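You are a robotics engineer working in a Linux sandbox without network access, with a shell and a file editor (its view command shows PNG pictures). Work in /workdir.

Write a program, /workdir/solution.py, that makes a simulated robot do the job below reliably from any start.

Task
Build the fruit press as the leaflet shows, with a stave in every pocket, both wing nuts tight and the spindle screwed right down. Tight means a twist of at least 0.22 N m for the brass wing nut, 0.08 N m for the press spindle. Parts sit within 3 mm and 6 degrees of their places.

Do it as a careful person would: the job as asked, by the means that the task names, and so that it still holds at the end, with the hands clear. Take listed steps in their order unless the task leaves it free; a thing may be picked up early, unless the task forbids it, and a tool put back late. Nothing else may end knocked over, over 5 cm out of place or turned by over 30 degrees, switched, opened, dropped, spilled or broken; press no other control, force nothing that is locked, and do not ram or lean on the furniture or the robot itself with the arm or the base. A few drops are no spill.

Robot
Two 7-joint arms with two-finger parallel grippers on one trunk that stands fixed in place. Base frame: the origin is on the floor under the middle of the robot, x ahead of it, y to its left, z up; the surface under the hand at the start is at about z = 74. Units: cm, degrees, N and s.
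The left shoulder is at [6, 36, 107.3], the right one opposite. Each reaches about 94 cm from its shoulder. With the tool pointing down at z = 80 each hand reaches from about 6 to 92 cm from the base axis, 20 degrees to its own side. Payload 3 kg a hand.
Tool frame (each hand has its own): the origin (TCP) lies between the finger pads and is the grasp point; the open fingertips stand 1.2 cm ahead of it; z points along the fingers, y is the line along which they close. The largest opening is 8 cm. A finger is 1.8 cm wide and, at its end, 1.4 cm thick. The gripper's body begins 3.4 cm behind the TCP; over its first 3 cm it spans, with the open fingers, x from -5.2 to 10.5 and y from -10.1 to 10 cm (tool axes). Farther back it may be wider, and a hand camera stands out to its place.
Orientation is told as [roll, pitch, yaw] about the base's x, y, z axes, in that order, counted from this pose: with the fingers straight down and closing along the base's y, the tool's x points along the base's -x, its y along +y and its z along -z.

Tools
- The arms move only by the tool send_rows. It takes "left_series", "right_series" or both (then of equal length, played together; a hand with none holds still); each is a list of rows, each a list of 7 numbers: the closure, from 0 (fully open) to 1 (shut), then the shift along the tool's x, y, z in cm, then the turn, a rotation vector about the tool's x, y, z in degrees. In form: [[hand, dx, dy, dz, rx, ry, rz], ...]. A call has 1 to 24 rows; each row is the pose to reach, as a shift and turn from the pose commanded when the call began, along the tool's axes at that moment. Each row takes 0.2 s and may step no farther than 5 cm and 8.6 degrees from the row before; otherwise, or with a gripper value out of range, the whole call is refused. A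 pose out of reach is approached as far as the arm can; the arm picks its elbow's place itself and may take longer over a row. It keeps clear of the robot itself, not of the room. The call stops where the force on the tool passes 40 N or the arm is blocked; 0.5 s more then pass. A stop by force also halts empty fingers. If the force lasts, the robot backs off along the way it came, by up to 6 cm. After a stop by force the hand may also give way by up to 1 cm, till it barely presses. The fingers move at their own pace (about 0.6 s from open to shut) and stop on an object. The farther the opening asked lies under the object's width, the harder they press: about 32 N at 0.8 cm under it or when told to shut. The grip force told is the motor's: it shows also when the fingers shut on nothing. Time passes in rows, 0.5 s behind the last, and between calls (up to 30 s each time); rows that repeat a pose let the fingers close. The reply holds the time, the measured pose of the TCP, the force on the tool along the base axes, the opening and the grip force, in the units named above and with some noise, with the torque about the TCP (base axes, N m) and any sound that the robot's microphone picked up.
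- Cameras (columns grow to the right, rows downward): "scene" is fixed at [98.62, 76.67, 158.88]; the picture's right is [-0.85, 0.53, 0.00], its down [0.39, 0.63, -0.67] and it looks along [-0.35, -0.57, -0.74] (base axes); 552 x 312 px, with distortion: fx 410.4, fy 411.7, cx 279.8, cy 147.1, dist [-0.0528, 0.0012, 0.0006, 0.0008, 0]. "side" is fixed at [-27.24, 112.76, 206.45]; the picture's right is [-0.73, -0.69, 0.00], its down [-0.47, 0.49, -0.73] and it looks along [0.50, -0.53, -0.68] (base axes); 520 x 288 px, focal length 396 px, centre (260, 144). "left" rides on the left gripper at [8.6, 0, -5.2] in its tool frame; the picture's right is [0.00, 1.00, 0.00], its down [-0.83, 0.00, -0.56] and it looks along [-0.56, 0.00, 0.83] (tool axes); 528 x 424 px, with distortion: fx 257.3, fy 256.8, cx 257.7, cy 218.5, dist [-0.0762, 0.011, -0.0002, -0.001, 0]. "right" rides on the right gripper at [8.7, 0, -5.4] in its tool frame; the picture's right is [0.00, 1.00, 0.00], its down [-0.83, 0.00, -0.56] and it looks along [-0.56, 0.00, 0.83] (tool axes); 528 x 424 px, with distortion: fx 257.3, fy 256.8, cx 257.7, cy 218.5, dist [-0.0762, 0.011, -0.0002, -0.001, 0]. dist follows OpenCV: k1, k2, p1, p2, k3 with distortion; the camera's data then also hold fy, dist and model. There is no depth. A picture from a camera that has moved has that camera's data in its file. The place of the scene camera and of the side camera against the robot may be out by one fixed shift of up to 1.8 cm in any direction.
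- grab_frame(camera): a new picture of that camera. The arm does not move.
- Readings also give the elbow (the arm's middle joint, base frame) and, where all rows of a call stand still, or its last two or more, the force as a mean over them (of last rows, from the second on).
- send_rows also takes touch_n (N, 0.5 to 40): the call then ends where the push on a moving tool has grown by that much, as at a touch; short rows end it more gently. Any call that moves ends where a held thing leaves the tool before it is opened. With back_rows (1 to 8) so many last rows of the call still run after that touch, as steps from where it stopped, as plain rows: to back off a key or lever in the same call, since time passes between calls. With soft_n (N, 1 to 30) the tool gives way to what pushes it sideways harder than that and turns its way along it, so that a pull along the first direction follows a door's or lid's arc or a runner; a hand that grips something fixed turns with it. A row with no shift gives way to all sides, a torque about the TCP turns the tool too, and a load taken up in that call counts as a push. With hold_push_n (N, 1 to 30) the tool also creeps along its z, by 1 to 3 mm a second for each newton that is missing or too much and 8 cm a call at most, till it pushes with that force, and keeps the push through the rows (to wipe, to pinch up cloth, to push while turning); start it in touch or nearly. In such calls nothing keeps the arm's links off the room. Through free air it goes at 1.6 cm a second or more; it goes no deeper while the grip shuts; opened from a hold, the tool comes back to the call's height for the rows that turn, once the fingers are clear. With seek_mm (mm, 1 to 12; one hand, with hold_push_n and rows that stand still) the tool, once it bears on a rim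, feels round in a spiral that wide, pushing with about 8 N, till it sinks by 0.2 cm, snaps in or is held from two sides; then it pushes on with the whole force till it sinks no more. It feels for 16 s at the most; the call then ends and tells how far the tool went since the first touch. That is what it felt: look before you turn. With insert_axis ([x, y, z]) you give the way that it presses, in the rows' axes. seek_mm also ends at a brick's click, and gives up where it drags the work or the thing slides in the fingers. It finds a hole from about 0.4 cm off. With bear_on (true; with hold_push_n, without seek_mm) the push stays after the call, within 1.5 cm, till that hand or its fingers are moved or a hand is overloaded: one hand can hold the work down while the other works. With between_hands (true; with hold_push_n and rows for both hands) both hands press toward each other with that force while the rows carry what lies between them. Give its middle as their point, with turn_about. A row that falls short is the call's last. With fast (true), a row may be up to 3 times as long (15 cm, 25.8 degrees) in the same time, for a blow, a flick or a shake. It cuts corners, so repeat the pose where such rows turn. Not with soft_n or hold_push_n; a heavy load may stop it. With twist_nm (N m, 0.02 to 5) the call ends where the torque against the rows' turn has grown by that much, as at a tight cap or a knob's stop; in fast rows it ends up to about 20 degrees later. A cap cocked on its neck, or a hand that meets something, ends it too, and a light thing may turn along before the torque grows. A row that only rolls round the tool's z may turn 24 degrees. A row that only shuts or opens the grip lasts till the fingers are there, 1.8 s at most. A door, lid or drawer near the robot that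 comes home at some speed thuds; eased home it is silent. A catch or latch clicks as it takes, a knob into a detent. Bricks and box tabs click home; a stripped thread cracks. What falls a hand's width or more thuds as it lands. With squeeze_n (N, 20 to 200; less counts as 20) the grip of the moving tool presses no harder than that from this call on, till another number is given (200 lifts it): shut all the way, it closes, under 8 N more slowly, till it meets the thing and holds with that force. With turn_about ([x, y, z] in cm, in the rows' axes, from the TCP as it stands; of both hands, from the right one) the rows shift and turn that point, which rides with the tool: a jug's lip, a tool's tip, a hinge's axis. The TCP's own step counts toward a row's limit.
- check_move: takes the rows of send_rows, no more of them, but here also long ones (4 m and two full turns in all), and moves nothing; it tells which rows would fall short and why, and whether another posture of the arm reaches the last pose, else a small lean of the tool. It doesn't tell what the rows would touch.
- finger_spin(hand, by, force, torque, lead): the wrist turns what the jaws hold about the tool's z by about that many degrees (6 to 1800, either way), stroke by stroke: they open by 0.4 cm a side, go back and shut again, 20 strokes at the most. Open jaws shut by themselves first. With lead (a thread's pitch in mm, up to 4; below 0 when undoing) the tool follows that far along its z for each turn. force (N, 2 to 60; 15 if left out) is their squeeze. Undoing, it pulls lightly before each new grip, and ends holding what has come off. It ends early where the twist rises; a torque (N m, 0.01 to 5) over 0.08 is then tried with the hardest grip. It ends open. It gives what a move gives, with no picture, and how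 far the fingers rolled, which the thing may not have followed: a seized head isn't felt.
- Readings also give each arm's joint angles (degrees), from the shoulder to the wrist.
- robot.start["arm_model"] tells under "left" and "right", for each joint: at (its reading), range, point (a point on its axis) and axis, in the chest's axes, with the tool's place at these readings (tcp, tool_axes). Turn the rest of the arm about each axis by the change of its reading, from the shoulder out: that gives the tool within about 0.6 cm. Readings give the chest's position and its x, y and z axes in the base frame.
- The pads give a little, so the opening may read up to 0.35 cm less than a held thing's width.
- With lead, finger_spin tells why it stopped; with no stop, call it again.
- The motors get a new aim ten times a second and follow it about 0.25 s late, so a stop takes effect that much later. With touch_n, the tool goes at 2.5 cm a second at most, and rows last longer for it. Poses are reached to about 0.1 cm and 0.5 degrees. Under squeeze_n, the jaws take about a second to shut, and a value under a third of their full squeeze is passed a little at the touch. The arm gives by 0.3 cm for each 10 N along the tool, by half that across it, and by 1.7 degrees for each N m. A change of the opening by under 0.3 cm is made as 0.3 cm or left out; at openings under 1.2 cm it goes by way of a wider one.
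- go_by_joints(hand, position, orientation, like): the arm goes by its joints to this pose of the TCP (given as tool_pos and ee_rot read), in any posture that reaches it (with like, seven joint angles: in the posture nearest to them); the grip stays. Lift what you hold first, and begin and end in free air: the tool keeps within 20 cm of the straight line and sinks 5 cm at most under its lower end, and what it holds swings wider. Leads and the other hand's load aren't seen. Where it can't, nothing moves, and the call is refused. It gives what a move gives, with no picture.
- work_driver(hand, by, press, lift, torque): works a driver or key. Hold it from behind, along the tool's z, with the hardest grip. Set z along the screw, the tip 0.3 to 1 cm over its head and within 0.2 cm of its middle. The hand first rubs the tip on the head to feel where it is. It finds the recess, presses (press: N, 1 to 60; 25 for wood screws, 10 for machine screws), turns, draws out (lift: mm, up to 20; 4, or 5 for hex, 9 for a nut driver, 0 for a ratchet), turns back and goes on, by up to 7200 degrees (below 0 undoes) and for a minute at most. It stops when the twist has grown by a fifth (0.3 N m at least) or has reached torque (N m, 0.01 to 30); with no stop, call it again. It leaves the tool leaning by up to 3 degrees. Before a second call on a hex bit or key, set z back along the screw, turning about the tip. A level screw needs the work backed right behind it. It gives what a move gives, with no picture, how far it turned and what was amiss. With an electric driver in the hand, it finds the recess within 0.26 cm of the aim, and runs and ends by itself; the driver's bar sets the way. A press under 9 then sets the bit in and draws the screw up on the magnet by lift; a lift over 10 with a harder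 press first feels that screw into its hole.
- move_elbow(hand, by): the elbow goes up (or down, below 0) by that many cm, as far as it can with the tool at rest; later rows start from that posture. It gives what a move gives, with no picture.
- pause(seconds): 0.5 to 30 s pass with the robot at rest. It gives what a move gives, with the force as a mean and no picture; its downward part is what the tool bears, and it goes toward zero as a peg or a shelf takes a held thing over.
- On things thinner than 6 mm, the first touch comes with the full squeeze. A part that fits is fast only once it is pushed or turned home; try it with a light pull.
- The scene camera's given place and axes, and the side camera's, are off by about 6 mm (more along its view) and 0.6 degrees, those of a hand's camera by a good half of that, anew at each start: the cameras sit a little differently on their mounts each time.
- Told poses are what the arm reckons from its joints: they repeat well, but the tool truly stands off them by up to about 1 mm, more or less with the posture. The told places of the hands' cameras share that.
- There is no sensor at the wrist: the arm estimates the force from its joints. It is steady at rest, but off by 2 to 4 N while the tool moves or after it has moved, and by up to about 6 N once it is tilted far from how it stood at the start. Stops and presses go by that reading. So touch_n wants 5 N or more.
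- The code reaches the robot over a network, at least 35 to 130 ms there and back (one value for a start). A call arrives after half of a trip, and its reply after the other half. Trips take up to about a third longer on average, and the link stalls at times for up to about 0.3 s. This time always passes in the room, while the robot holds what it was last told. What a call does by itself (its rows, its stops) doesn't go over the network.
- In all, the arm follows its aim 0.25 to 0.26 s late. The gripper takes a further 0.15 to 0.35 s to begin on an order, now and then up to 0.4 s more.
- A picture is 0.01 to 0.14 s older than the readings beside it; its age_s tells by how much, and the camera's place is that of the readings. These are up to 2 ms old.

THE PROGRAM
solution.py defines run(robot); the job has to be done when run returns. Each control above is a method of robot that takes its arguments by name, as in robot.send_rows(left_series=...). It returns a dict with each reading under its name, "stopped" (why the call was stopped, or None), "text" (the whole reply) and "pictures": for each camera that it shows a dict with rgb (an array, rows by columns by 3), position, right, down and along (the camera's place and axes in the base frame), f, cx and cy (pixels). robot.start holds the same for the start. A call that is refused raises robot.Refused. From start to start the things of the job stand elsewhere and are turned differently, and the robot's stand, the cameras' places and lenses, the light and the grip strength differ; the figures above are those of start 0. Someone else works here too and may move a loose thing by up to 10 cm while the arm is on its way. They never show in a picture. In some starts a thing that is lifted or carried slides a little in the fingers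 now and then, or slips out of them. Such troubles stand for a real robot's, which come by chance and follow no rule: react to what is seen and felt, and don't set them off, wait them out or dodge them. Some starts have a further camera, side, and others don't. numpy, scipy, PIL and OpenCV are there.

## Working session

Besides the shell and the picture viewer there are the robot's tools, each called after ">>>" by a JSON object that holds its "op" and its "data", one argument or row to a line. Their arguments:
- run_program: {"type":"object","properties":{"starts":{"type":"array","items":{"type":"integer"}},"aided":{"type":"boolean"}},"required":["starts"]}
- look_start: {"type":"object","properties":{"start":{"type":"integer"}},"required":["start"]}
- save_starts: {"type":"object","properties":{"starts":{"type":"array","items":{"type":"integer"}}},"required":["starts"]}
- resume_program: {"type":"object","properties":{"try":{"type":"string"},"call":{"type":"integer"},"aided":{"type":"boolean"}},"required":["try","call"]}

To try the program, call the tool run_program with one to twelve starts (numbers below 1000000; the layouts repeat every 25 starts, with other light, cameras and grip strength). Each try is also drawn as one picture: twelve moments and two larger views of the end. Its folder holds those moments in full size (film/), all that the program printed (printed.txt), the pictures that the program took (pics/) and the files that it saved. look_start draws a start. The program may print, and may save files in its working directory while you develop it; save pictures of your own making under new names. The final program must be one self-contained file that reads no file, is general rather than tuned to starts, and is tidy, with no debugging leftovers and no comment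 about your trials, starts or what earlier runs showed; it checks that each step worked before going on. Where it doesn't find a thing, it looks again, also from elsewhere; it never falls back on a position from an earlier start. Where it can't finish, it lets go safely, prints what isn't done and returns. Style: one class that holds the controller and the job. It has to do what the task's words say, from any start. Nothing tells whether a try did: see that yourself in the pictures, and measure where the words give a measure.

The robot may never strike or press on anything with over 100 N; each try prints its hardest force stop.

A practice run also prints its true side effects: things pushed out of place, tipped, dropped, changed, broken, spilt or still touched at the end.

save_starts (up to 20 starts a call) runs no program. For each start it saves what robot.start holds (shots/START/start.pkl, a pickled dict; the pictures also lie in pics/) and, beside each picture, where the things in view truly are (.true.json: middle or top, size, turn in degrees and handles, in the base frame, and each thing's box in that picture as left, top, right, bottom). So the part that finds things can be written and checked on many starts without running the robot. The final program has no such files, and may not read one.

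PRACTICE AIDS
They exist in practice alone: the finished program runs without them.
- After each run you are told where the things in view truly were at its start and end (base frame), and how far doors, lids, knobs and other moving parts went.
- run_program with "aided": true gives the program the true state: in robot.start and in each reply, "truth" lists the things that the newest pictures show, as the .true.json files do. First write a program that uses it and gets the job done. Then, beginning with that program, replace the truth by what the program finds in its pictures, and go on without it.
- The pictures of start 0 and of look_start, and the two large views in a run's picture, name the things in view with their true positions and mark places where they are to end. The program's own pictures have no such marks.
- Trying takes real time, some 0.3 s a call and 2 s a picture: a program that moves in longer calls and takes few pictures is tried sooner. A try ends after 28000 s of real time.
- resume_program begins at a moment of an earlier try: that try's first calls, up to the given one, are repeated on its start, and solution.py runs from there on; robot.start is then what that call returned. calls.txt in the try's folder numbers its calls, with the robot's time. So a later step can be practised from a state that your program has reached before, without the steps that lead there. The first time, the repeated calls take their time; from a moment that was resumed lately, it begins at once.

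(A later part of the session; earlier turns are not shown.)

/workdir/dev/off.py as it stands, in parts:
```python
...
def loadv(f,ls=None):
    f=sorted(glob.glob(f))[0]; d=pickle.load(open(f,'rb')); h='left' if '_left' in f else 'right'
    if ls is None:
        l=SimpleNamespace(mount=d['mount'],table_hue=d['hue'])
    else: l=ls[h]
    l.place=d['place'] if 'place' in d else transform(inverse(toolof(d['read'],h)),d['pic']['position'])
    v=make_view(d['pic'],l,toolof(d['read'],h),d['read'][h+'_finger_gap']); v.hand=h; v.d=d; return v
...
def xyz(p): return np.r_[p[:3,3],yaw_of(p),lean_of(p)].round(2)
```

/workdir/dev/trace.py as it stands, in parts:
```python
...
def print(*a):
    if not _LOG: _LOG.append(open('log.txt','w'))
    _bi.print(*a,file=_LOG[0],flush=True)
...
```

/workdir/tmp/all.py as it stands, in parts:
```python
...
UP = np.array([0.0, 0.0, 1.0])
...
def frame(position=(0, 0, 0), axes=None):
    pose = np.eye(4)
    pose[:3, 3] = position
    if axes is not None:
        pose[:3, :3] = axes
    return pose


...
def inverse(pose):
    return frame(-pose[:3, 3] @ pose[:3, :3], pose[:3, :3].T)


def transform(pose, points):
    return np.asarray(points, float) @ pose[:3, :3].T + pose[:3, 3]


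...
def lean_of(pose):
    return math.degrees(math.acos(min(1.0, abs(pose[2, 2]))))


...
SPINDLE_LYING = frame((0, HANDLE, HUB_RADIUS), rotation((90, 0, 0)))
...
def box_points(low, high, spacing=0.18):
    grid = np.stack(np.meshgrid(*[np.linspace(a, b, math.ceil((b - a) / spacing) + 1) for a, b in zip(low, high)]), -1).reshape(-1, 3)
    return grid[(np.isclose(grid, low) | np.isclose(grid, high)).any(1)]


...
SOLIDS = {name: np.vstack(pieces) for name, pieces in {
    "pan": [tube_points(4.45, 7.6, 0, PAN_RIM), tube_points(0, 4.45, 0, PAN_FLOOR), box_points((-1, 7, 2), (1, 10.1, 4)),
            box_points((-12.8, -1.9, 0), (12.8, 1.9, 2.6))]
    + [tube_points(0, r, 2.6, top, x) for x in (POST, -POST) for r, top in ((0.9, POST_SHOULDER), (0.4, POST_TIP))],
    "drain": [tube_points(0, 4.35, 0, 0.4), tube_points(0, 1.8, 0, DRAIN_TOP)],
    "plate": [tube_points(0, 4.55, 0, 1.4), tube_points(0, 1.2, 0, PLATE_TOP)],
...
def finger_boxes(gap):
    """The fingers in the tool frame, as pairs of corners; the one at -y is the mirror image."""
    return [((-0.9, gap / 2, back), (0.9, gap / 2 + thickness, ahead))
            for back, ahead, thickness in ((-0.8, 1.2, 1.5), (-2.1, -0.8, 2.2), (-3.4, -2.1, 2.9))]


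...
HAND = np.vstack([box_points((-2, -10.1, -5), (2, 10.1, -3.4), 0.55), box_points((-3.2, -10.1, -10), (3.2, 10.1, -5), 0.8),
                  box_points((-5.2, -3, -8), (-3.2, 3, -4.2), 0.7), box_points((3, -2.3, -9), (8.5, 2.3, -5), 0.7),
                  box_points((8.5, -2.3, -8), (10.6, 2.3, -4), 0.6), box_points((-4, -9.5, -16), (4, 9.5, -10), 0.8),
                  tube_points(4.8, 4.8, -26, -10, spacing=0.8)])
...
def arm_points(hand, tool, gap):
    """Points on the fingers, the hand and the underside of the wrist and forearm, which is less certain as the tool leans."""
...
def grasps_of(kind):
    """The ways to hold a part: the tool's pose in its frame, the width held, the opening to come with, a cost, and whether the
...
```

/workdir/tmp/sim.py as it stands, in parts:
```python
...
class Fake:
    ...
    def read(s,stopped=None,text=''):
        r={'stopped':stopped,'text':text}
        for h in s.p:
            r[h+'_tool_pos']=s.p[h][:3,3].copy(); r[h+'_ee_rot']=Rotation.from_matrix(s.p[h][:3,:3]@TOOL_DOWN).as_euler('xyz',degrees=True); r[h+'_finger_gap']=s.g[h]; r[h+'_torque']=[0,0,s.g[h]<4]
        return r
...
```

View /workdir/tmp/a.png

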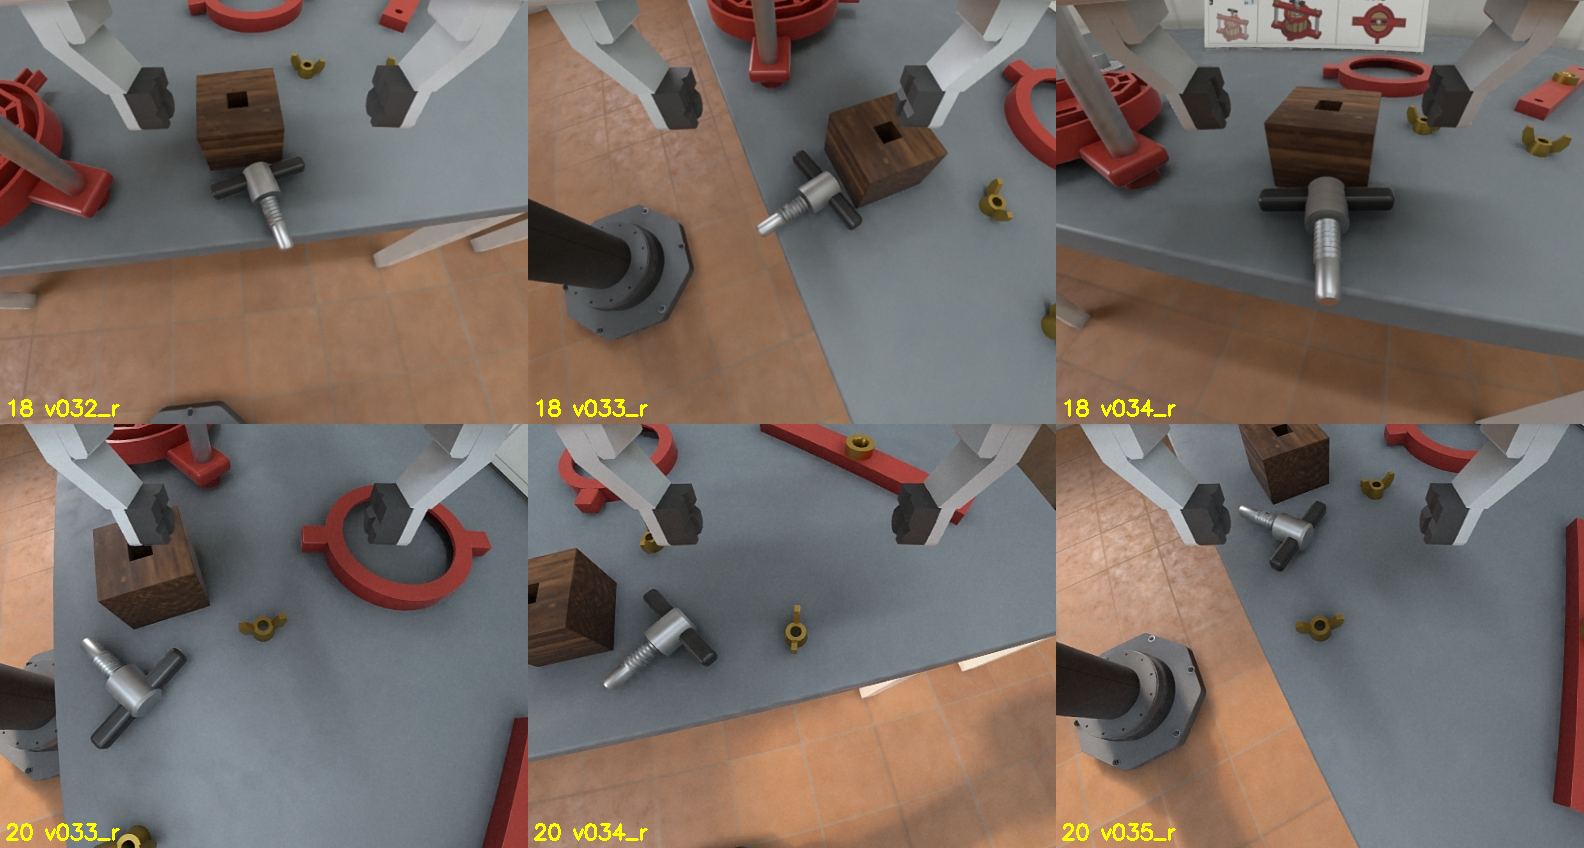

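```bash
cd /workdir && cat > tmp/t14.py <<'EOF'
exec(open('dev/off.py').read())
from scipy.spatial import cKDTree
for run,v,pos,yaw,lean,gap in (('036_start18',35,(56.29,-28.31,76.85),13.52,12.1,3.77),('036_start20',40,(58.84,-24.16,79.25),-56.7,40.3,4.36)):
    V=loadv(f'runs/{run}/v{v:03d}*'); T=V.d['things']; print(run,'tool',xyz(V.tool),'z axis',V.tool[:3,2],'joints',V.d['read']['right_joint angles'])
    tool=frame(pos,V.tool[:3,:3]); P=arm_points('right',tool,gap)
    for n,t in T.items():
        if t.kind=='stave': continue
        S=transform(t.pose,SOLIDS[t.kind]); d,i=cKDTree(S).query(P); k=d.argmin()
        if d[k]<6: print('  ',n,xyz(t.pose),f'd {d[k]:.2f} hand pt',transform(inverse(tool),P[k]),'thing pt in tool',transform(inverse(tool),S[i[k]]))
EOF
python3 tmp/t14.py; sed -n 90,102p runs/036_start18/log.txt | cut -c1-220
```

```text
036_start18 tool [ 56.33 -28.35  82.16  13.52  12.  ] z axis [ 0.202  0.05  -0.978] joints [0.6, 19.3, 6.6, 142.6, -5.6, 6.4, -1.4]
   pan [  62.47   -3.48   74.   -111.73    0.  ] d 4.05 hand pt [-3.2 10.1 -5. ] thing pt in tool [-5.852 13.1   -4.366]
   block [ 62.97 -27.02  74.    -0.03   0.  ] d 1.81 hand pt [-0.9  -2.65  1.2 ] thing pt in tool [-2.68  -2.672  1.523]
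   spindle [  51.83  -29.42   75.2  -256.54   90.  ] d 0.07 hand pt [-0.9 -3.4  1.2] thing pt in tool [-0.855 -3.411  1.249]
036_start20 tool [ 58.84 -24.2   82.15 -57.16  40.2 ] z axis [-0.349  0.543 -0.764] joints [-4.7, 33.2, 8.1, 112.3, 34.1, 61.8, 36.3]
   block [ 62.96 -17.02  74.    -0.28   0.  ] d 0.71 hand pt [0.9 3.7 1.2] thing pt in tool [1.319 4.093 1.619]
   second nut [  57.64  -34.41   74.   -197.7     0.  ] d 4.54 hand pt [-5.2 -3.  -4.2] thing pt in tool [-8.755 -5.648 -3.219]
   spindle [ 56.65 -20.67  75.2   32.9   90.  ] d 2.15 hand pt [-0.9  2.2  1.2] thing pt in tool [-2.159  0.819  2.272]
Trouble: the hand met something above the spindle.
     v41 fit share 0.65 moved [-0.06 -0.02  0.03] [ 1.11  0.03 -0.2 ] 
     v41 fit share 0.62 moved [-0.05 -0.02  0.02] [ 0.49 -0.22 -0.21] 
     v41 fit share 0.55 moved [-0.02 -0.01  0.01] [2.79 0.03 0.11] 
     v41 fit share 0.81 moved [ 0.03 -0.   -0.03] [9.93 1.4  0.04] 
     v41 fit share 0.81 moved [ 0.03 -0.   -0.03] [ 1.29 -0.56  0.04] 
     v41 fit share 0.80 moved [ 0.03 -0.   -0.03] [ 1.25 -0.56 -0.02] 
      !! 168 send_rows ['stopped in row 6 (right hand): the force on the tool passed its limit at 40 N (the readings are from after the stop); the commanded pose is now the measured one']
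    lower left 1.15 err [-0.06 -0.01] [-0.12  0.08 -0.27] c168 t256.4 r [ 56.5  -28.59  76.77  12.48  11.9 ] F[0.6, 1.5, 3.3] M[-0.2, 0.21, 0.15] gap 3.83 stop
Trouble: the hand met something above the spindle.
     v42 fit share 0.62 moved [-0.04 -0.08  0.01] [ 0.65  0.19 -0.81] 
     v42 fit share 0.58 moved [-0.03 -0.08  0.02] [-1.82 -0.63 -0.73] 
     v42 fit share 0.59 moved [-0.02 -0.07  0.03] [ 0.4  -0.33 -0.77] 
```

```bash
cd /workdir && ls runs/036_start18/ | head -20; ls runs/036_start18/film runs/036_start20/film; sed -n '124,128p;166,170p' runs/036_start18/calls.txt | cut -c1-300; sed -n '157,163p' runs/036_start20/calls.txt | cut -c1-300
```

```text
calls.txt
film
film.png
log.txt
pics
printed.txt
solution.py
state_lay_out.pkl
state_prepare_pan.pkl
state_survey.pkl
state_withdraw.pkl
v001_right.pkl
v002_right.pkl
v003_left.pkl
v004_left.pkl
v005_right.pkl
v006_right.pkl
v007_right.pkl
v008_right.pkl
v009_right.pkl
runs/036_start18/film:
00_0s.png
01_18s.png
02_38s.png
03_56s.png
04_77s.png
05_100s.png
06_113s.png
07_139s.png
08_163s.png
09_196s.png
10_231s.png
11_268s.png

runs/036_start20/film:
00_0s.png
01_51s.png
02_84s.png
03_145s.png
04_203s.png
05_322s.png
06_448s.png
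07_649s.png
08_763s.png
09_945s.png
10_1105s.png
11_1323s.png
124 201.3 s grab_frame
125 202.7 s send_rows
126 204.4 s send_rows
127 205.3 s send_rows
128 207.8 s send_rows
166 253.3 s grab_frame
167 254.8 s send_rows
168 256.4 s send_rows
169 257.3 s send_rows
170 259.8 s send_rows
157 256.4 s send_rows
158 257.2 s send_rows
159 257.2 s grab_frame
160 258.5 s send_rows
161 259.5 s send_rows
162 260.3 s send_rows
163 262.5 s send_rows
```

```bash
cd /workdir && sed -n 12,19p runs/036_start14/log.txt | cut -c1-200; echo ---21; sed -n 357,372p runs/036_start21/log.txt | cut -c1-200; echo; grep -n -B6 -A3 "Trouble" runs/036_start21/log.txt | grep -v "fit share.*moved.*\] \[.*\] $" | cut -c1-200; echo ---19;  grep -n -B5 -A6 "Trouble" runs/036_start19/log.txt | grep -v "fit share.*moved.*\] \[.*\] $" | cut -c1-200; echo ---15; grep -n -B6 -A6 "Trouble: the spindle" runs/036_start15/log.txt | cut -c1-200
```

```text
     v10 fit share 0.92 moved [-0.14 -0.09  0.  ] [ 0.    0.   -0.55] [-0.01  0.03 -0.13  0.01  0.16  0.11]
     v10 fit share 0.98 moved [ 0.06 -0.16  0.  ] [0.  0.  0.1] [ 0.01  0.04 -0.22  0.25 -0.12 -0.08]
    pan True [84.66  4.74 74.   79.56  0.  ]
    lower left -0.02 err [ 0.05 -0.  ] [ 0.09 -0.04 -0.16] c37 t60.7 l [79.3   7.32 78.53 64.4   0.1 ] F[-1.2, 0.0, 0.4] M[-0.06, -0.09, 0.11] gap 5.0
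      !! 40 send_rows ['stopped in row 7 (left hand): the force on the tool passed its limit at 40 N (the readings are from after the stop); the commanded pose is now the measured one']
     v13 fit share 0.98 moved [-0.16 -0.26  0.  ] [ 0.    0.   -0.23] 
    pan True [81.34  6.21 74.   79.77  0.  ]
     v17 fit share 0.89 moved [0.02 0.26 0.  ] [ 0.    0.   -0.02] [-0.25 -0.05 -0.02  0.27 -0.23 -0.24]
---21
    roll 180 -> -110 c675 t1107.3 r [ 60.13 -14.56  90.41 -43.6    0.  ] F[-1.2, 2.9, -0.6] M[0.07, 0.09, 0.01] gap 1.55
    roll -180 -> 70 c677 t1110.7 r [  60.14  -14.56   90.47 -223.      0.1 ] F[0.5, 1.8, -0.6] M[-0.2, 0.05, -0.06] gap 4.56
    roll 180 -> -110 c680 t1118.4 r [ 60.16 -14.58  90.29 -43.4    0.14] F[0.5, 1.2, -0.8] M[-0.11, 0.14, -0.07] gap 1.58
    roll -180 -> 70 c682 t1121.9 r [  60.22  -14.59   90.3  -223.1     0.32] F[0.3, 1.7, -0.3] M[-0.19, 0.11, -0.1] gap 4.46
    roll 180 -> -110 c685 t1129.3 r [ 60.16 -14.58  90.2  -43.6    0.22] F[-3.3, 0.3, -0.3] M[-0.25, 0.02, -0.07] gap 1.58
    roll -180 -> 70 c687 t1132.7 r [  60.21  -14.6    90.27 -223.4     0.14] F[0.3, 1.5, -0.8] M[-0.08, -0.02, 0.02] gap 4.46
    roll 180 -> -110 c690 t1138.9 r [ 60.12 -14.54  90.21 -43.6    0.22] F[-3.6, 1.1, 1.0] M[-0.1, 0.17, -0.17] gap 1.55
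    roll -180 -> 70 c692 t1142.7 r [  60.16  -14.55   90.26 -223.4     0.14] F[1.4, 0.1, 0.3] M[0.01, 0.04, 0.01] gap 4.53
      !! 695 send_rows ['stopped in row 4 (right hand): the force on the tool passed its limit at 40 N (the readings are from after the stop); the commanded pose is now the measured one']
    roll 180 -> 47 c695 t1145.9 r [  60.22  -14.37   90.3  -246.2     0.5 ] F[-0.3, 5.7, -0.4] M[-0.08, 0.14, -0.39] gap 2.17 STOP
    roll 6 -> 42 c696 t1147.1 r [  60.23  -14.44   90.31 -251.6     0.42] F[2.2, 5.0, 1.7] M[-0.3, 0.05, -0.28] gap 2.08
    roll 6 -> 36 c699 t1151.1 r [  60.24  -14.54   90.33 -257.6     0.64] F[1.6, 2.9, 4.3] M[-0.2, 0.2, -0.3] gap 1.92
    roll 6 -> 30 c702 t1155.1 r [  60.17  -14.84   90.39 -263.7     0.71] F[-1.1, -4.7, 4.4] M[-0.1, 0.41, -0.22] gap 1.52
    roll 6 -> 24 c705 t1159.1 r [  60.14  -14.82   90.39 -269.1     0.42] F[-1.9, -3.4, 4.3] M[0.03, 0.01, 0.08] gap 1.4
    roll 6 -> 19 c708 t1163.2 r [ 60.15 -14.8   90.37  85.2    0.32] F[-3.2, -5.9, 4.7] M[0.02, 0.0, 0.16] gap 1.43
    roll -2 -> 20 c712 t1167.9 r [ 60.13 -14.55  90.17  86.3    0.32] F[1.2, -0.3, 0.2] M[0.14, 0.12, -0.01] gap 4.53

47-    lower left 0.01 err [-0.01  0.08] [-0.1   0.03  0.  ] c129 t218.0 r [ 58.37 -43.55  75.64  73.4   40.1 ] F[2.8, 0.8, 2.6] M[0.06, 0.1, -0.3] gap 4.37
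48:Trouble: the fingers missed the spindle.
--
251-    pan True [62.81 -3.95 74.   76.12  0.  ]
252-    lower left 0.37 err [ 0.08 -0.14] [-0.05  0.1  -0.01] c435 t694.1 l [ 62.84  -3.99  84.51 -59.19   1.63] F[-1.4, 2.7, 7.1] M[-0.17, -0.05, 0.27] gap 2.33
253-== STATE fit_partplate after call 437
254-The plate is in place.
255-===== fit_part ('beam',) c 437 t 696.9 v 72
257:Trouble: the beam is not where it was seen.
260-    lower left 0.06 err [-0.08 -0.04] [ 0.   -0.1   0.01] c457 t732.7 r [  78.98  -53.79   75.76 -268.9     0.1 ] F[2.1, 2.2, -1.3] M[-0.21, 0.27, 0.08] gap 5.36
--
389-    hold [-0.3  -0.01  6.83] [ -0.35  -0.58 179.64]
393-    pan False [62.85 -3.92 74.   75.93  0.  ]
394:Trouble: the pan is not where it was seen.
396-    pan True [62.68 -4.38 74.   76.1   0.  ]
---19
47-    lower left -0.01 err [-0.02  0.03] [ 0.13 -0.06  0.  ] c143 t238.3 r [  60.     -9.44   75.61 -251.5     0.14] F[-1.3, 0.0, -0.3] M[0.18, -0.22, -0.09] gap 2.63
48-  took spindle cost 2.6 at [ 66.85 -10.03  75.2  -71.51  90.  ] c146 t241.5 r [  59.97   -9.48   78.07 -251.5     0.22] F[-0.4, 0.4, -4.0] M[0.07, -0.07, -0.24] gap 1.27
49-      !! 147 send_rows ['stopped in row 4 (right hand): the held thing left the tool; the commanded pose is now the measured one']
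50:Trouble: the spindle slipped out of the fingers.
--
258-== STATE fit_parthoop after call 443
259-The hoop is in place.
260-===== fit_part ('plate',) c 443 t 699.8 v 74
262-    lower left 0.00 err [0.03 0.01] [ 0.    0.14 -0.1 ] c449 t712.5 l [ 74.12  45.07  78.9  -45.1    0.14] F[0.5, -0.4, 0.1] M[-0.05, -0.01, 0.22] gap 4.8
263:Trouble: the fingers missed the plate.
266-    lower left 0.00 err [-0.03 -0.03] [-0.09  0.05  0.3 ] c467 t738.7 l [ 79.48  53.08  78.9  -29.7    0.1 ] F[0.1, -0.4, -0.2] M[-0.04, -0.09, 0.08] gap 4.78
267-  took plate cost 1.8 at [79.51 53.11 74.    0.    0.  ] c470 t742.5 l [ 79.49  53.12  81.4  -30.1    0.1 ] F[0.2, -0.6, -2.2] M[-0.11, 0.12, 0.15] gap 2.35
---15
361-     v88 fit share 0.85 moved [-0.01 -0.18 -0.01] [-4.24  2.49 -9.48] 
362-    lower left 0.04 err [ 0.   -0.03] [ 0.05 -0.09 -0.24] c654 t1114.1 r [ 61.69 -17.53  81.06 -15.43   1.8 ] F[-2.6, -0.5, -0.2] M[0.12, -0.21, 0.03] gap 4.55
363-  took spindle cost 1.0 at [  61.54  -17.35   74.52 -195.19    1.82] c657 t1118.4 r [ 61.72 -17.46  83.54 -15.43   1.8 ] F[-3.3, 0.1, -3.6] M[0.01, -0.31, -0.1] gap 2.38
364-     v89 fit share 0.35 moved [0.05 0.16 0.05] [ 0.36 -1.34 -0.17] 
365-     v89 fit share 0.40 moved [ 0.16 -0.01 -0.05] [1.49 0.04 6.46] 
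366-    hold [0.01 0.   6.54] [  0.12  -0.13 179.76]
367:Trouble: the spindle is not seen in the fingers.
368-     v90 fit share 0.61 moved [0.11 0.11 0.09] [-0.31  0.6   2.3 ] 
369-     v90 fit share 0.46 moved [ 0.03 -0.15 -0.21] [0.68 1.12 6.33] 
370-    hold [ 0.09 -0.02  6.45] [ -0.89  -0.39 177.46]
371-     v90 fit share 0.90 moved [ 0.05 -0.    0.  ] [0.  0.  0.4] 
372-    pan True [  63.76    6.71   74.   -220.83    0.  ]
373-    lower left 0.57 err [0.12 0.02] [ 0.18 -0.01 -0.21] c668 t1138.7 r [  63.76    6.63   93.22 -140.6     0.71] F[2.8, 1.2, -2.3] M[0.18, -0.24, 0.0] gap 2.34 stop
```

```bash
cd /workdir && sed -n 372,380p runs/036_start21/log.txt | cut -c1-180; for s in 13 14 15 16 17 19 20 21 22 23 24; do echo "S$s $(grep -E "roll (6 |.* STOP)|is in place" runs/036_start$s/log.txt | tail -n +17 | sed -E 's/ +roll ([0-9]+) -> .* r \[ *[-0-9.]+ +[-0-9.]+ +([0-9.]+) .*F\[([^]]*)\] M\[.*, (.*)\] gap ([0-9.]+).*/\1:z\2 M\4 g\5;/; s/The (.*) is in place./|/' | tr '\n' ' ')"; done
```

```text
    roll -2 -> 20 c712 t1167.9 r [ 60.13 -14.55  90.17  86.3    0.32] F[1.2, -0.3, 0.2] M[0.14, 0.12, -0.01] gap 4.53
      !! 718 send_rows ['stopped in row 7 (right hand): the torque grew by the amount asked; the commanded pose is now the measured one']
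    roll 129 -> -27 c718 t1175.2 r [ 60.26 -14.84  90.33  39.59   0.94] F[-2.4, -0.7, 0.1] M[-0.23, -0.12, 0.1] gap 1.43 STOP
    roll 6 -> -32 c719 t1176.4 r [ 60.21 -14.86  90.36  34.1    0.95] F[-4.7, -2.3, 0.2] M[-0.6, 0.07, 0.32] gap 1.55
== STATE fastensecondnut after call 721
The second nut is in place.
===== fasten ('spindle',) c 721 t 1179.0 v 82
     v83 fit share 0.61 moved [-0.08 -0.09  0.12] [-3.64  0.96  3.77] 
     v83 fit share 0.95 moved [ 0.04 -0.07 -0.03] [-2.68  0.13  8.51] 
S13 180:z90.31 M0.1 g1.45; 6:z90.33 M0.46 g1.45; 6:z90.33 M0.65 g1.48; | 180:z90.2 M0.12 g1.48; 6:z90.21 M0.63 g1.51; 6:z90.22 M0.86 g1.54; | 180:z92.11 M0.19 g2.35; 6:z92.11 M0.28 g2.35; 6:z92.11 M0.52 g2.35; | 
S14 180:z90.16 M0.04 g1.52; 6:z90.17 M0.58 g1.58; | 180:z90.64 M0.09 g1.58; 6:z90.63 M0.04 g1.58; 6:z90.63 M0.1 g1.58; 6:z90.62 M0.03 g1.58; 6:z90.61 M-0.02 g1.58; 6:z90.6 M-0.06 g1.58; 180:z90.21 M-0.03 g1.5; 6:z90.22 M0.56 g1.56; | 180:z92.05 M0.12 g2.36; 6:z92.05 M0.21 g2.36; 6:z92.01 M0.47 g2.39; | 
S15     roll 180 -> -103 c550 t908.4 l [  55.53   13.88   90.2  -171.9     0.1 ] F[0.8, 0.0, -0.4] M[0.01, 0.06, 0.03] gap 1.51 STOP     roll 6 -> -108 c551 t909.6 l [  55.53   13.87   90.2  -177.1     0.1 ] F[1.7, 1.6, -0.2] M[-0.14, 0.16, 0.44] gap 1.57 | 180:z90.13 M0.09 g1.51; 6:z90.14 M0.42 g1.57; | 180:z92.04 M0.03 g2.36; 6:z92.04 M1.1 g2.54; | 
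S16 180:z90.43 M0.34 g1.41; 6:z90.46 M0.53 g1.41; 6:z90.4 M0.64 g1.44; | 180:z90.3 M0.49 g1.44; 6:z90.3 M0.33 g1.44; 6:z90.22 M0.16 g1.48; 6:z90.22 M0.11 g1.48; 6:z90.22 M0.29 g1.48; 6:z90.21 M0.3 g1.48; 180:z90.25 M0.27 g1.44; 6:z90.27 M0.53 g1.48; 6:z90.21 M0.65 g1.52; 6:z90.25 M0.49 g1.55; 6:z90.22 M0.31 g1.55; 6:z90.26 M0.13 g1.52; 44:z90.22 M0.24 g1.44; 6:z90.24 M0.62 g1.48; 6:z90.15 M0.77 g1.55; 6:z90.16 M0.97 g1.55; | 180:z92.06 M0.32 g2.33; 6:z92.06 M0.39 g2.33; 6:z92.06 M0.52 g2.33; | 
S17 180:z90.27 M0.09 g1.46; 6:z90.28 M0.54 g1.51; 6:z90.28 M0.67 g1.55; | 180:z90.18 M0.19 g1.5; 6:z90.19 M0.42 g1.53; 6:z90.19 M0.54 g1.55; | 180:z92.05 M-0.01 g2.35; 6:z92.05 M0.42 g2.36; | 
S19 180:z90.19 M0.08 g1.5; 6:z90.21 M0.19 g1.51; 6:z90.15 M0.19 g1.55; 6:z90.14 M0.22 g1.57; 6:z90.13 M0.4 g1.59; | 180:z90.68 M0.04 g1.5; 6:z90.67 M0.0 g1.5; 6:z90.67 M-0.05 g1.5; 6:z90.67 M-0.14 g1.5; 6:z90.65 M-0.14 g1.5; 6:z90.65 M-0.18 g1.5; 179:z90.56 M-0.07 g1.47; 6:z90.58 M-0.07 g1.47; 6:z90.57 M-0.16 g1.48; 6:z90.57 M-0.17 g1.48; 6:z90.56 M-0.2 g1.48; 6:z90.56 M-0.12 g1.48; 180:z90.19 M-0.03 g1.51; 6:z90.2 M0.58 g1.57; | 180:z92.04 M0.15 g2.34; 6:z92.04 M0.24 g2.37; | 
S20 180:z90.19 M0.19 g1.49; 6:z90.2 M0.71 g1.52; | 180:z90.22 M0.09 g1.49; 6:z90.24 M0.58 g1.52; | 180:z92.72 M0.21 g2.34; 6:z92.71 M0.13 g2.34; 6:z92.71 M0.2 g2.34; 6:z92.71 M0.02 g2.34; 6:z92.7 M0.12 g2.34; 6:z92.7 M0.25 g2.34; 180:z92.08 M0.34 g2.38; 6:z92.08 M1.59 g2.48; | 
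S21 180:z90.59 M0.05 g1.58; 6:z90.59 M-0.06 g1.58; 6:z90.58 M0.01 g1.58; 6:z90.57 M0.05 g1.58; 6:z90.57 M0.08 g1.58; 6:z90.56 M0.07 g1.58; 180:z90.36 M0.13 g1.43; 6:z90.36 M-0.02 g1.43; 6:z90.35 M-0.02 g1.46; 6:z90.34 M0.08 g1.46; 6:z90.34 M0.06 g1.46; 6:z90.33 M0.18 g1.46; 180:z90.25 M0.02 g1.46; 6:z90.27 M0.37 g1.49; | 180:z90.64 M-0.05 g1.58; 6:z90.64 M-0.08 g1.58; 6:z90.63 M-0.05 g1.58; 6:z90.62 M-0.02 g1.58; 6:z90.61 M0.0 g1.58; 6:z90.61 M0.07 g1.58; 180:z90.3 M-0.39 g2.17; 6:z90.31 M-0.28 g2.08; 6:z90.33 M-0.3 g1.92; 6:z90.39 M-0.22 g1.52; 6:z90.39 M0.08 g1.4; 6:z90.37 M0.16 g1.43; 129:z90.33 M0.1 g1.43; 6:z90.36 M0.32 g1.55; | 179:z92.02 M0.28 g2.36; 6:z92.02 M1.47 g2.54; | 
S22 180:z90.23 M0.11 g1.45; 6:z90.25 M0.35 g1.5; 6:z90.26 M0.48 g1.5; | 180:z90.39 M0.07 g1.43; 6:z90.41 M0.49 g1.45; |     roll 180 -> 15 c728 t1262.1 l [ 60.12  13.29  92.26 -52.8    0.22] F[-0.6, -2.7, 1.3] M[0.26, -0.24, -0.03] gap 2.33 STOP     roll 6 -> 9 c729 t1263.4 l [ 60.12  13.29  92.26 -58.5    0.22] F[-0.1, -1.9, 2.2] M[0.39, -0.23, 0.08] gap 2.33     roll 6 -> 3 c732 t1267.0 l [ 60.12  13.29  92.25 -64.6    0.2 ] F[-0.6, -2.6, 1.9] M[0.37, -0.03, -0.02] gap 2.33     roll 6 -> -3 c735 t1271.0 l [ 60.12  13.29  92.25 -70.3    0.2 ] F[-0.1, -2.2, 1.5] M[0.22, -0.01, 0.16] gap 2.33     roll 6 -> -9 c738 t1274.7 l [ 60.12  13.29  92.25 -76.4    0.2 ] F[0.2, -2.0, 1.0] M[0.21, 0.04, 0.03] gap 2.33     roll 6 -> -15 c741 t1278.5 l [ 60.12  13.29  92.25 -82.7    0.2 ] F[0.2, -1.5, 1.1] M[0.05, 0.02, 0.2] gap 2.33     roll 180 -> 37 c755 t1298.9 l [ 60.1   13.31  92.22 -30.8    0.2 ] F[0.0, -2.2, 1.3] M[0.18, -0.11, 0.08] gap 2.33 STOP     roll 6 -> 31 c756 t1300.1 l [ 60.1   13.31  92.21 -37.1    0.2 ] F[-0.4, -2.8, 2.1] M[0.27, -0.07, -0.1] gap 2.33     roll 6 -> 25 c759 t1304.0 l [ 60.1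   13.31  92.21 -43.2    0.2 ] F[-0.4, -2.9, 1.9] M[0.27, 0.07, -0.03] gap 2.33     roll 6 -> 19 c762 t1307.9 l [ 60.1   13.31  92.21 -49.1    0.2 ] F[-0.9, -2.4, 1.8] M[0.29, 0.07, 0.13] gap 2.33     roll 6 -> 13 c765 t1311.8 l [ 60.11  13.31  92.2  -55.1    0.2 ] F[-0.4, -2.4, 1.9] M[0.23, 0.0, 0.1] gap 2.33     roll 6 -> 7 c768 t1315.9 l [ 60.11  13.32  92.2  -61.     0.2 ] F[-0.8, -0.5, 1.0] M[0.16, -0.23, -0.04] gap 2.33     roll 180 -> 44 c789 t1348.2 l [ 60.03  13.34  92.03 -23.9    0.1 ] F[0.1, -2.5, 1.3] M[0.18, 0.1, -0.02] gap 2.35 STOP     roll 6 -> 39 c790 t1349.4 l [ 60.04  13.34  92.03 -28.8    0.1 ] F[-0.6, -2.7, 1.1] M[0.2, -0.1, 0.53] gap 2.35 | 
S23 180:z90.2 M0.21 g1.47; 6:z90.22 M0.55 g1.51; 6:z90.22 M0.8 g1.51; | 180:z90.21 M0.3 g1.45; 6:z90.23 M0.27 g1.48; 6:z90.22 M0.48 g1.5; | 180:z92.08 M0.07 g2.33; 6:z92.08 M0.4 g2.34; | 
S24 180:z90.4 M0.13 g1.48; 6:z90.4 M0.16 g1.48; 6:z90.39 M0.09 g1.48; 6:z90.39 M-0.09 g1.48; 6:z90.39 M-0.14 g1.48; 6:z90.38 M0.03 g1.48; 180:z90.24 M0.02 g1.48; 6:z90.26 M0.35 g1.51; 6:z90.26 M0.42 g1.53; 6:z90.25 M0.65 g1.56; | 180:z90.16 M0.02 g1.48; 6:z90.19 M0.19 g1.51; 6:z90.14 M0.45 g1.56; 6:z90.14 M0.7 g1.56; | 180:z92.01 M0.53 g2.39; 6:z92.01 M1.18 g2.63; | 
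```

```bash
cd /workdir && cat > tmp/turns2.py <<'EOF'
import re,sys,glob
for f in sorted(glob.glob(f'runs/{sys.argv[1]}_start*/log.txt')):
    out=[];cur=None
    for l in open(f):
        if l.startswith('===== fasten'): tot=0;prev=None;defs=[];cur=1
        m=re.match(r' +roll (-?\d+) -> (-?\d+) c\d+ t\S+ \w \[ *(\S+) +(\S+) +(\S+) +(\S+).*M\[.*, (\S+)\] gap (\S+)( STOP)?',l)
        if m and cur:
            a,w,z,yaw,M=int(m[1]),int(m[2]),float(m[5]),float(m[6]),float(m[7]); g=float(m[8])
            if g<3:
                if a==6: aim-=6; d=(yaw-aim+180)%360-180; defs.append(f'{M:.2f}/{d/1.7:.2f}')
                else: aim=yaw; defs=[]
                tot+=a if (prev is None or a==250) else prev-w
            prev=w
        if l.startswith('The ') and cur and 'place' in l: out.append(f'{tot/360:.2f}t z{z} '+' '.join(defs)); cur=None
    print(f[14:16],' | '.join(out))
EOF
python3 tmp/turns2.py 036
```

```text
13 5.46t z90.33 0.46/0.41 0.65/0.59 | 6.17t z90.22 0.63/0.76 0.86/0.76 | 6.06t z92.11 0.28/0.06 0.52/0.29
14 5.47t z90.17 0.58/0.59 | 5.47t z90.22 0.56/0.41 | 6.20t z92.01 0.21/0.18 0.47/0.47
15 6.15t z90.2 0.44/0.47 | 6.15t z90.14 0.42/0.47 | 6.08t z92.04 1.10/1.00
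16 6.16t z90.4 0.53/0.47 0.64/0.59 | 6.17t z90.16 0.62/0.35 0.77/0.41 0.97/0.53 | 6.93t z92.06 0.39/0.06 0.52/0.29
17 6.17t z90.28 0.54/0.47 0.67/0.59 | 6.16t z90.19 0.42/0.47 0.54/0.53 | 6.21t z92.05 0.42/0.53
18 
19 6.20t z90.13 0.19/0.12 0.19/0.18 0.22/0.29 0.40/0.41 | 5.46t z90.2 0.58/0.53 | 6.06t z92.04 0.24/0.35
20 6.14t z90.2 0.71/0.41 | 6.14t z90.24 0.58/0.41 | 6.11t z92.08 1.59/1.41
21 6.15t z90.27 0.37/0.35 | 5.54t z90.36 0.32/0.30 | 6.18t z92.02 1.47/1.18
22 5.46t z90.26 0.35/0.41 0.48/0.41 | 6.16t z90.41 0.49/0.35 | 6.29t z92.03 0.53/0.65
23 6.17t z90.22 0.55/0.41 0.80/0.41 | 6.07t z90.22 0.27/0.29 0.48/0.41 | 6.08t z92.08 0.40/0.47
24 6.16t z90.25 0.35/0.35 0.42/0.41 0.65/0.53 | 6.14t z90.14 0.19/0.29 0.45/0.24 0.70/0.47 | 6.30t z92.01 1.18/0.88
```

```bash
cd /workdir && cat > tmp/t15.py <<'EOF'
exec(open('dev/off.py').read())
from scipy.spatial import cKDTree
def check(kind,rests):
    seen=set()
    for rest in rests:
        S=transform(rest,SOLIDS[kind]); T=cKDTree(S)
        for g in grasps_of(kind):
            tool=rest@g.tool
            if tool[2,2]>-0.6: continue
            def pts(gap):
                f=np.vstack([box_points(l,h,0.15) for l,h in finger_boxes(gap)]); return np.vstack([f,f*(1,-1,1),HAND])
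            P=transform(tool,pts(g.opening)); d=min(T.query(P+UP*h)[0].min() for h in np.arange(0,3,.25))
            dc=min(T.query(transform(tool,pts(g.width+k)))[0].min() for k in (0.5,0.9,1.3))
            key=(round(d,1),round(dc,1),round(lean_of(tool)),g.width,round(g.cost,1))
            if key not in seen and (d<0.45 or dc<0.15): seen.add(key); print(kind,xyz(tool),'w',g.width,'open',g.opening,f'cost {g.cost:.1f} descend {d:.2f} closing {dc:.2f} table {P[:,2].min():.2f}')
check('spindle',[SPINDLE_LYING,np.eye(4)])
for k in ('nut','drain','plate','hoop','beam'): check(k,[np.eye(4)])
EOF
python3 tmp/t15.py; grep -m3 "roll 250" runs/036_start14/log.txt
```

```text
spindle [  0.     2.1    1.63 -90.    40.  ] w 2.4 open 4.4 cost 0.7 descend 0.14 closing 0.14 table 0.13
spindle [ 0.    1.7   1.62 90.    0.  ] w 2.4 open 3.8 cost 0.8 descend 0.20 closing 0.20 table 0.42
spindle [ 0.    1.7   1.62 90.   15.  ] w 2.4 open 3.8 cost 1.9 descend 0.02 closing 0.03 table 0.23
spindle [ 0.    1.7   1.62 90.   30.  ] w 2.4 open 3.8 cost 2.9 descend 0.02 closing 0.07 table 0.13
spindle [  0.     1.7    1.62 -90.    12.  ] w 2.4 open 3.8 cost 1.6 descend 0.01 closing 0.00 table 0.26
spindle [ 0.    3.3   1.62 90.    0.  ] w 1.3 open 2.7 cost 1.6 descend 0.43 closing 0.29 table 0.42
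spindle [ 0.    3.3   1.62 90.   15.  ] w 1.3 open 2.7 cost 2.6 descend 0.19 closing 0.12 table 0.23
spindle [ 0.    3.3   1.62 90.   30.  ] w 1.3 open 2.7 cost 3.6 descend 0.16 closing 0.04 table 0.13
spindle [  0.     3.3    1.62 -90.    12.  ] w 1.3 open 2.7 cost 2.5 descend 0.23 closing 0.17 table 0.26
spindle [  0.     0.43   4.2  -90.    50.  ] w 2.4 open 4.4 cost 0.7 descend 0.01 closing 0.14 table -1.35
drain [ 0.   0.   2.1  0.  12. ] w 3.56 open 5.6 cost 0.8 descend 0.34 closing 0.23 table 0.74
drain [ 0.   0.   2.1  0.  22. ] w 3.56 open 5.6 cost 1.5 descend 0.25 closing 0.23 table 0.65
drain [ 0.   0.   2.1  0.  30. ] w 3.56 open 5.6 cost 2.0 descend 0.21 closing 0.21 table 0.61
drain [ 0.   0.   2.1  0.  36. ] w 3.56 open 5.6 cost 2.4 descend 0.20 closing 0.20 table 0.60
hoop [ 7.55  0.    1.5   0.   12.  ] w 2.0 open 3.8 cost 0.8 descend 0.30 closing 0.14 table 0.14
hoop [ 7.55  0.    1.5   0.   22.  ] w 2.0 open 3.8 cost 1.5 descend 0.17 closing 0.01 table 0.05
hoop [ 7.55  0.    1.5   0.   32.  ] w 2.0 open 3.8 cost 2.1 descend 0.06 closing 0.02 table 0.01
hoop [ 7.55  0.    1.5   0.   12.  ] w 2.0 open 3.8 cost 0.8 descend 0.45 closing 0.25 table 0.14
hoop [   7.55    0.      1.5  -180.     12.  ] w 2.0 open 3.8 cost 2.3 descend 0.45 closing 0.25 table 0.14
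hoop [   7.55    0.      1.5  -180.     22.  ] w 2.0 open 3.8 cost 3.0 descend 0.35 closing 0.20 table 0.05
hoop [   7.55    0.      1.5  -180.     32.  ] w 2.0 open 3.8 cost 3.6 descend 0.23 closing 0.09 table 0.01
hoop [   7.55    0.      1.5  -180.     12.  ] w 2.0 open 3.8 cost 2.3 descend 0.30 closing 0.14 table 0.14
hoop [-7.55  0.    1.5   0.   12.  ] w 2.0 open 3.8 cost 2.3 descend 0.30 closing 0.16 table 0.14
hoop [  -7.55    0.      1.5  -180.     12.  ] w 2.0 open 3.8 cost 0.8 descend 0.30 closing 0.16 table 0.14
hoop [  -7.55    0.      1.5  -180.     22.  ] w 2.0 open 3.8 cost 1.5 descend 0.15 closing 0.06 table 0.05
hoop [   4.87    2.81    1.55 -240.     30.  ] w 1.55 open 3.6 cost 3.0 descend 0.79 closing 0.14 table 0.06
beam [ 0.   0.   1.7  0.  42. ] w 3.2 open 5.4 cost 2.8 descend 0.09 closing 0.09 table 0.21
    roll 250 -> -110 c512 t823.6 r [ 59.53  13.69  91.36 -21.7    0.54] F[-2.8, -1.5, 6.1] M[0.12, 0.1, 0.0] gap 3.5
    roll 250 -> -111 c593 t984.8 r [ 72.15  -4.26  91.43 -40.1    0.1 ] F[-6.7, -0.3, 3.2] M[-0.02, -0.21, -0.05] gap 3.48
    roll 250 -> -110 c691 t1173.9 r [ 65.81   4.76  92.82 -31.01   1.12] F[-13.5, -5.6, 3.2] M[0.24, 0.07, -0.1] gap 2.36
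```

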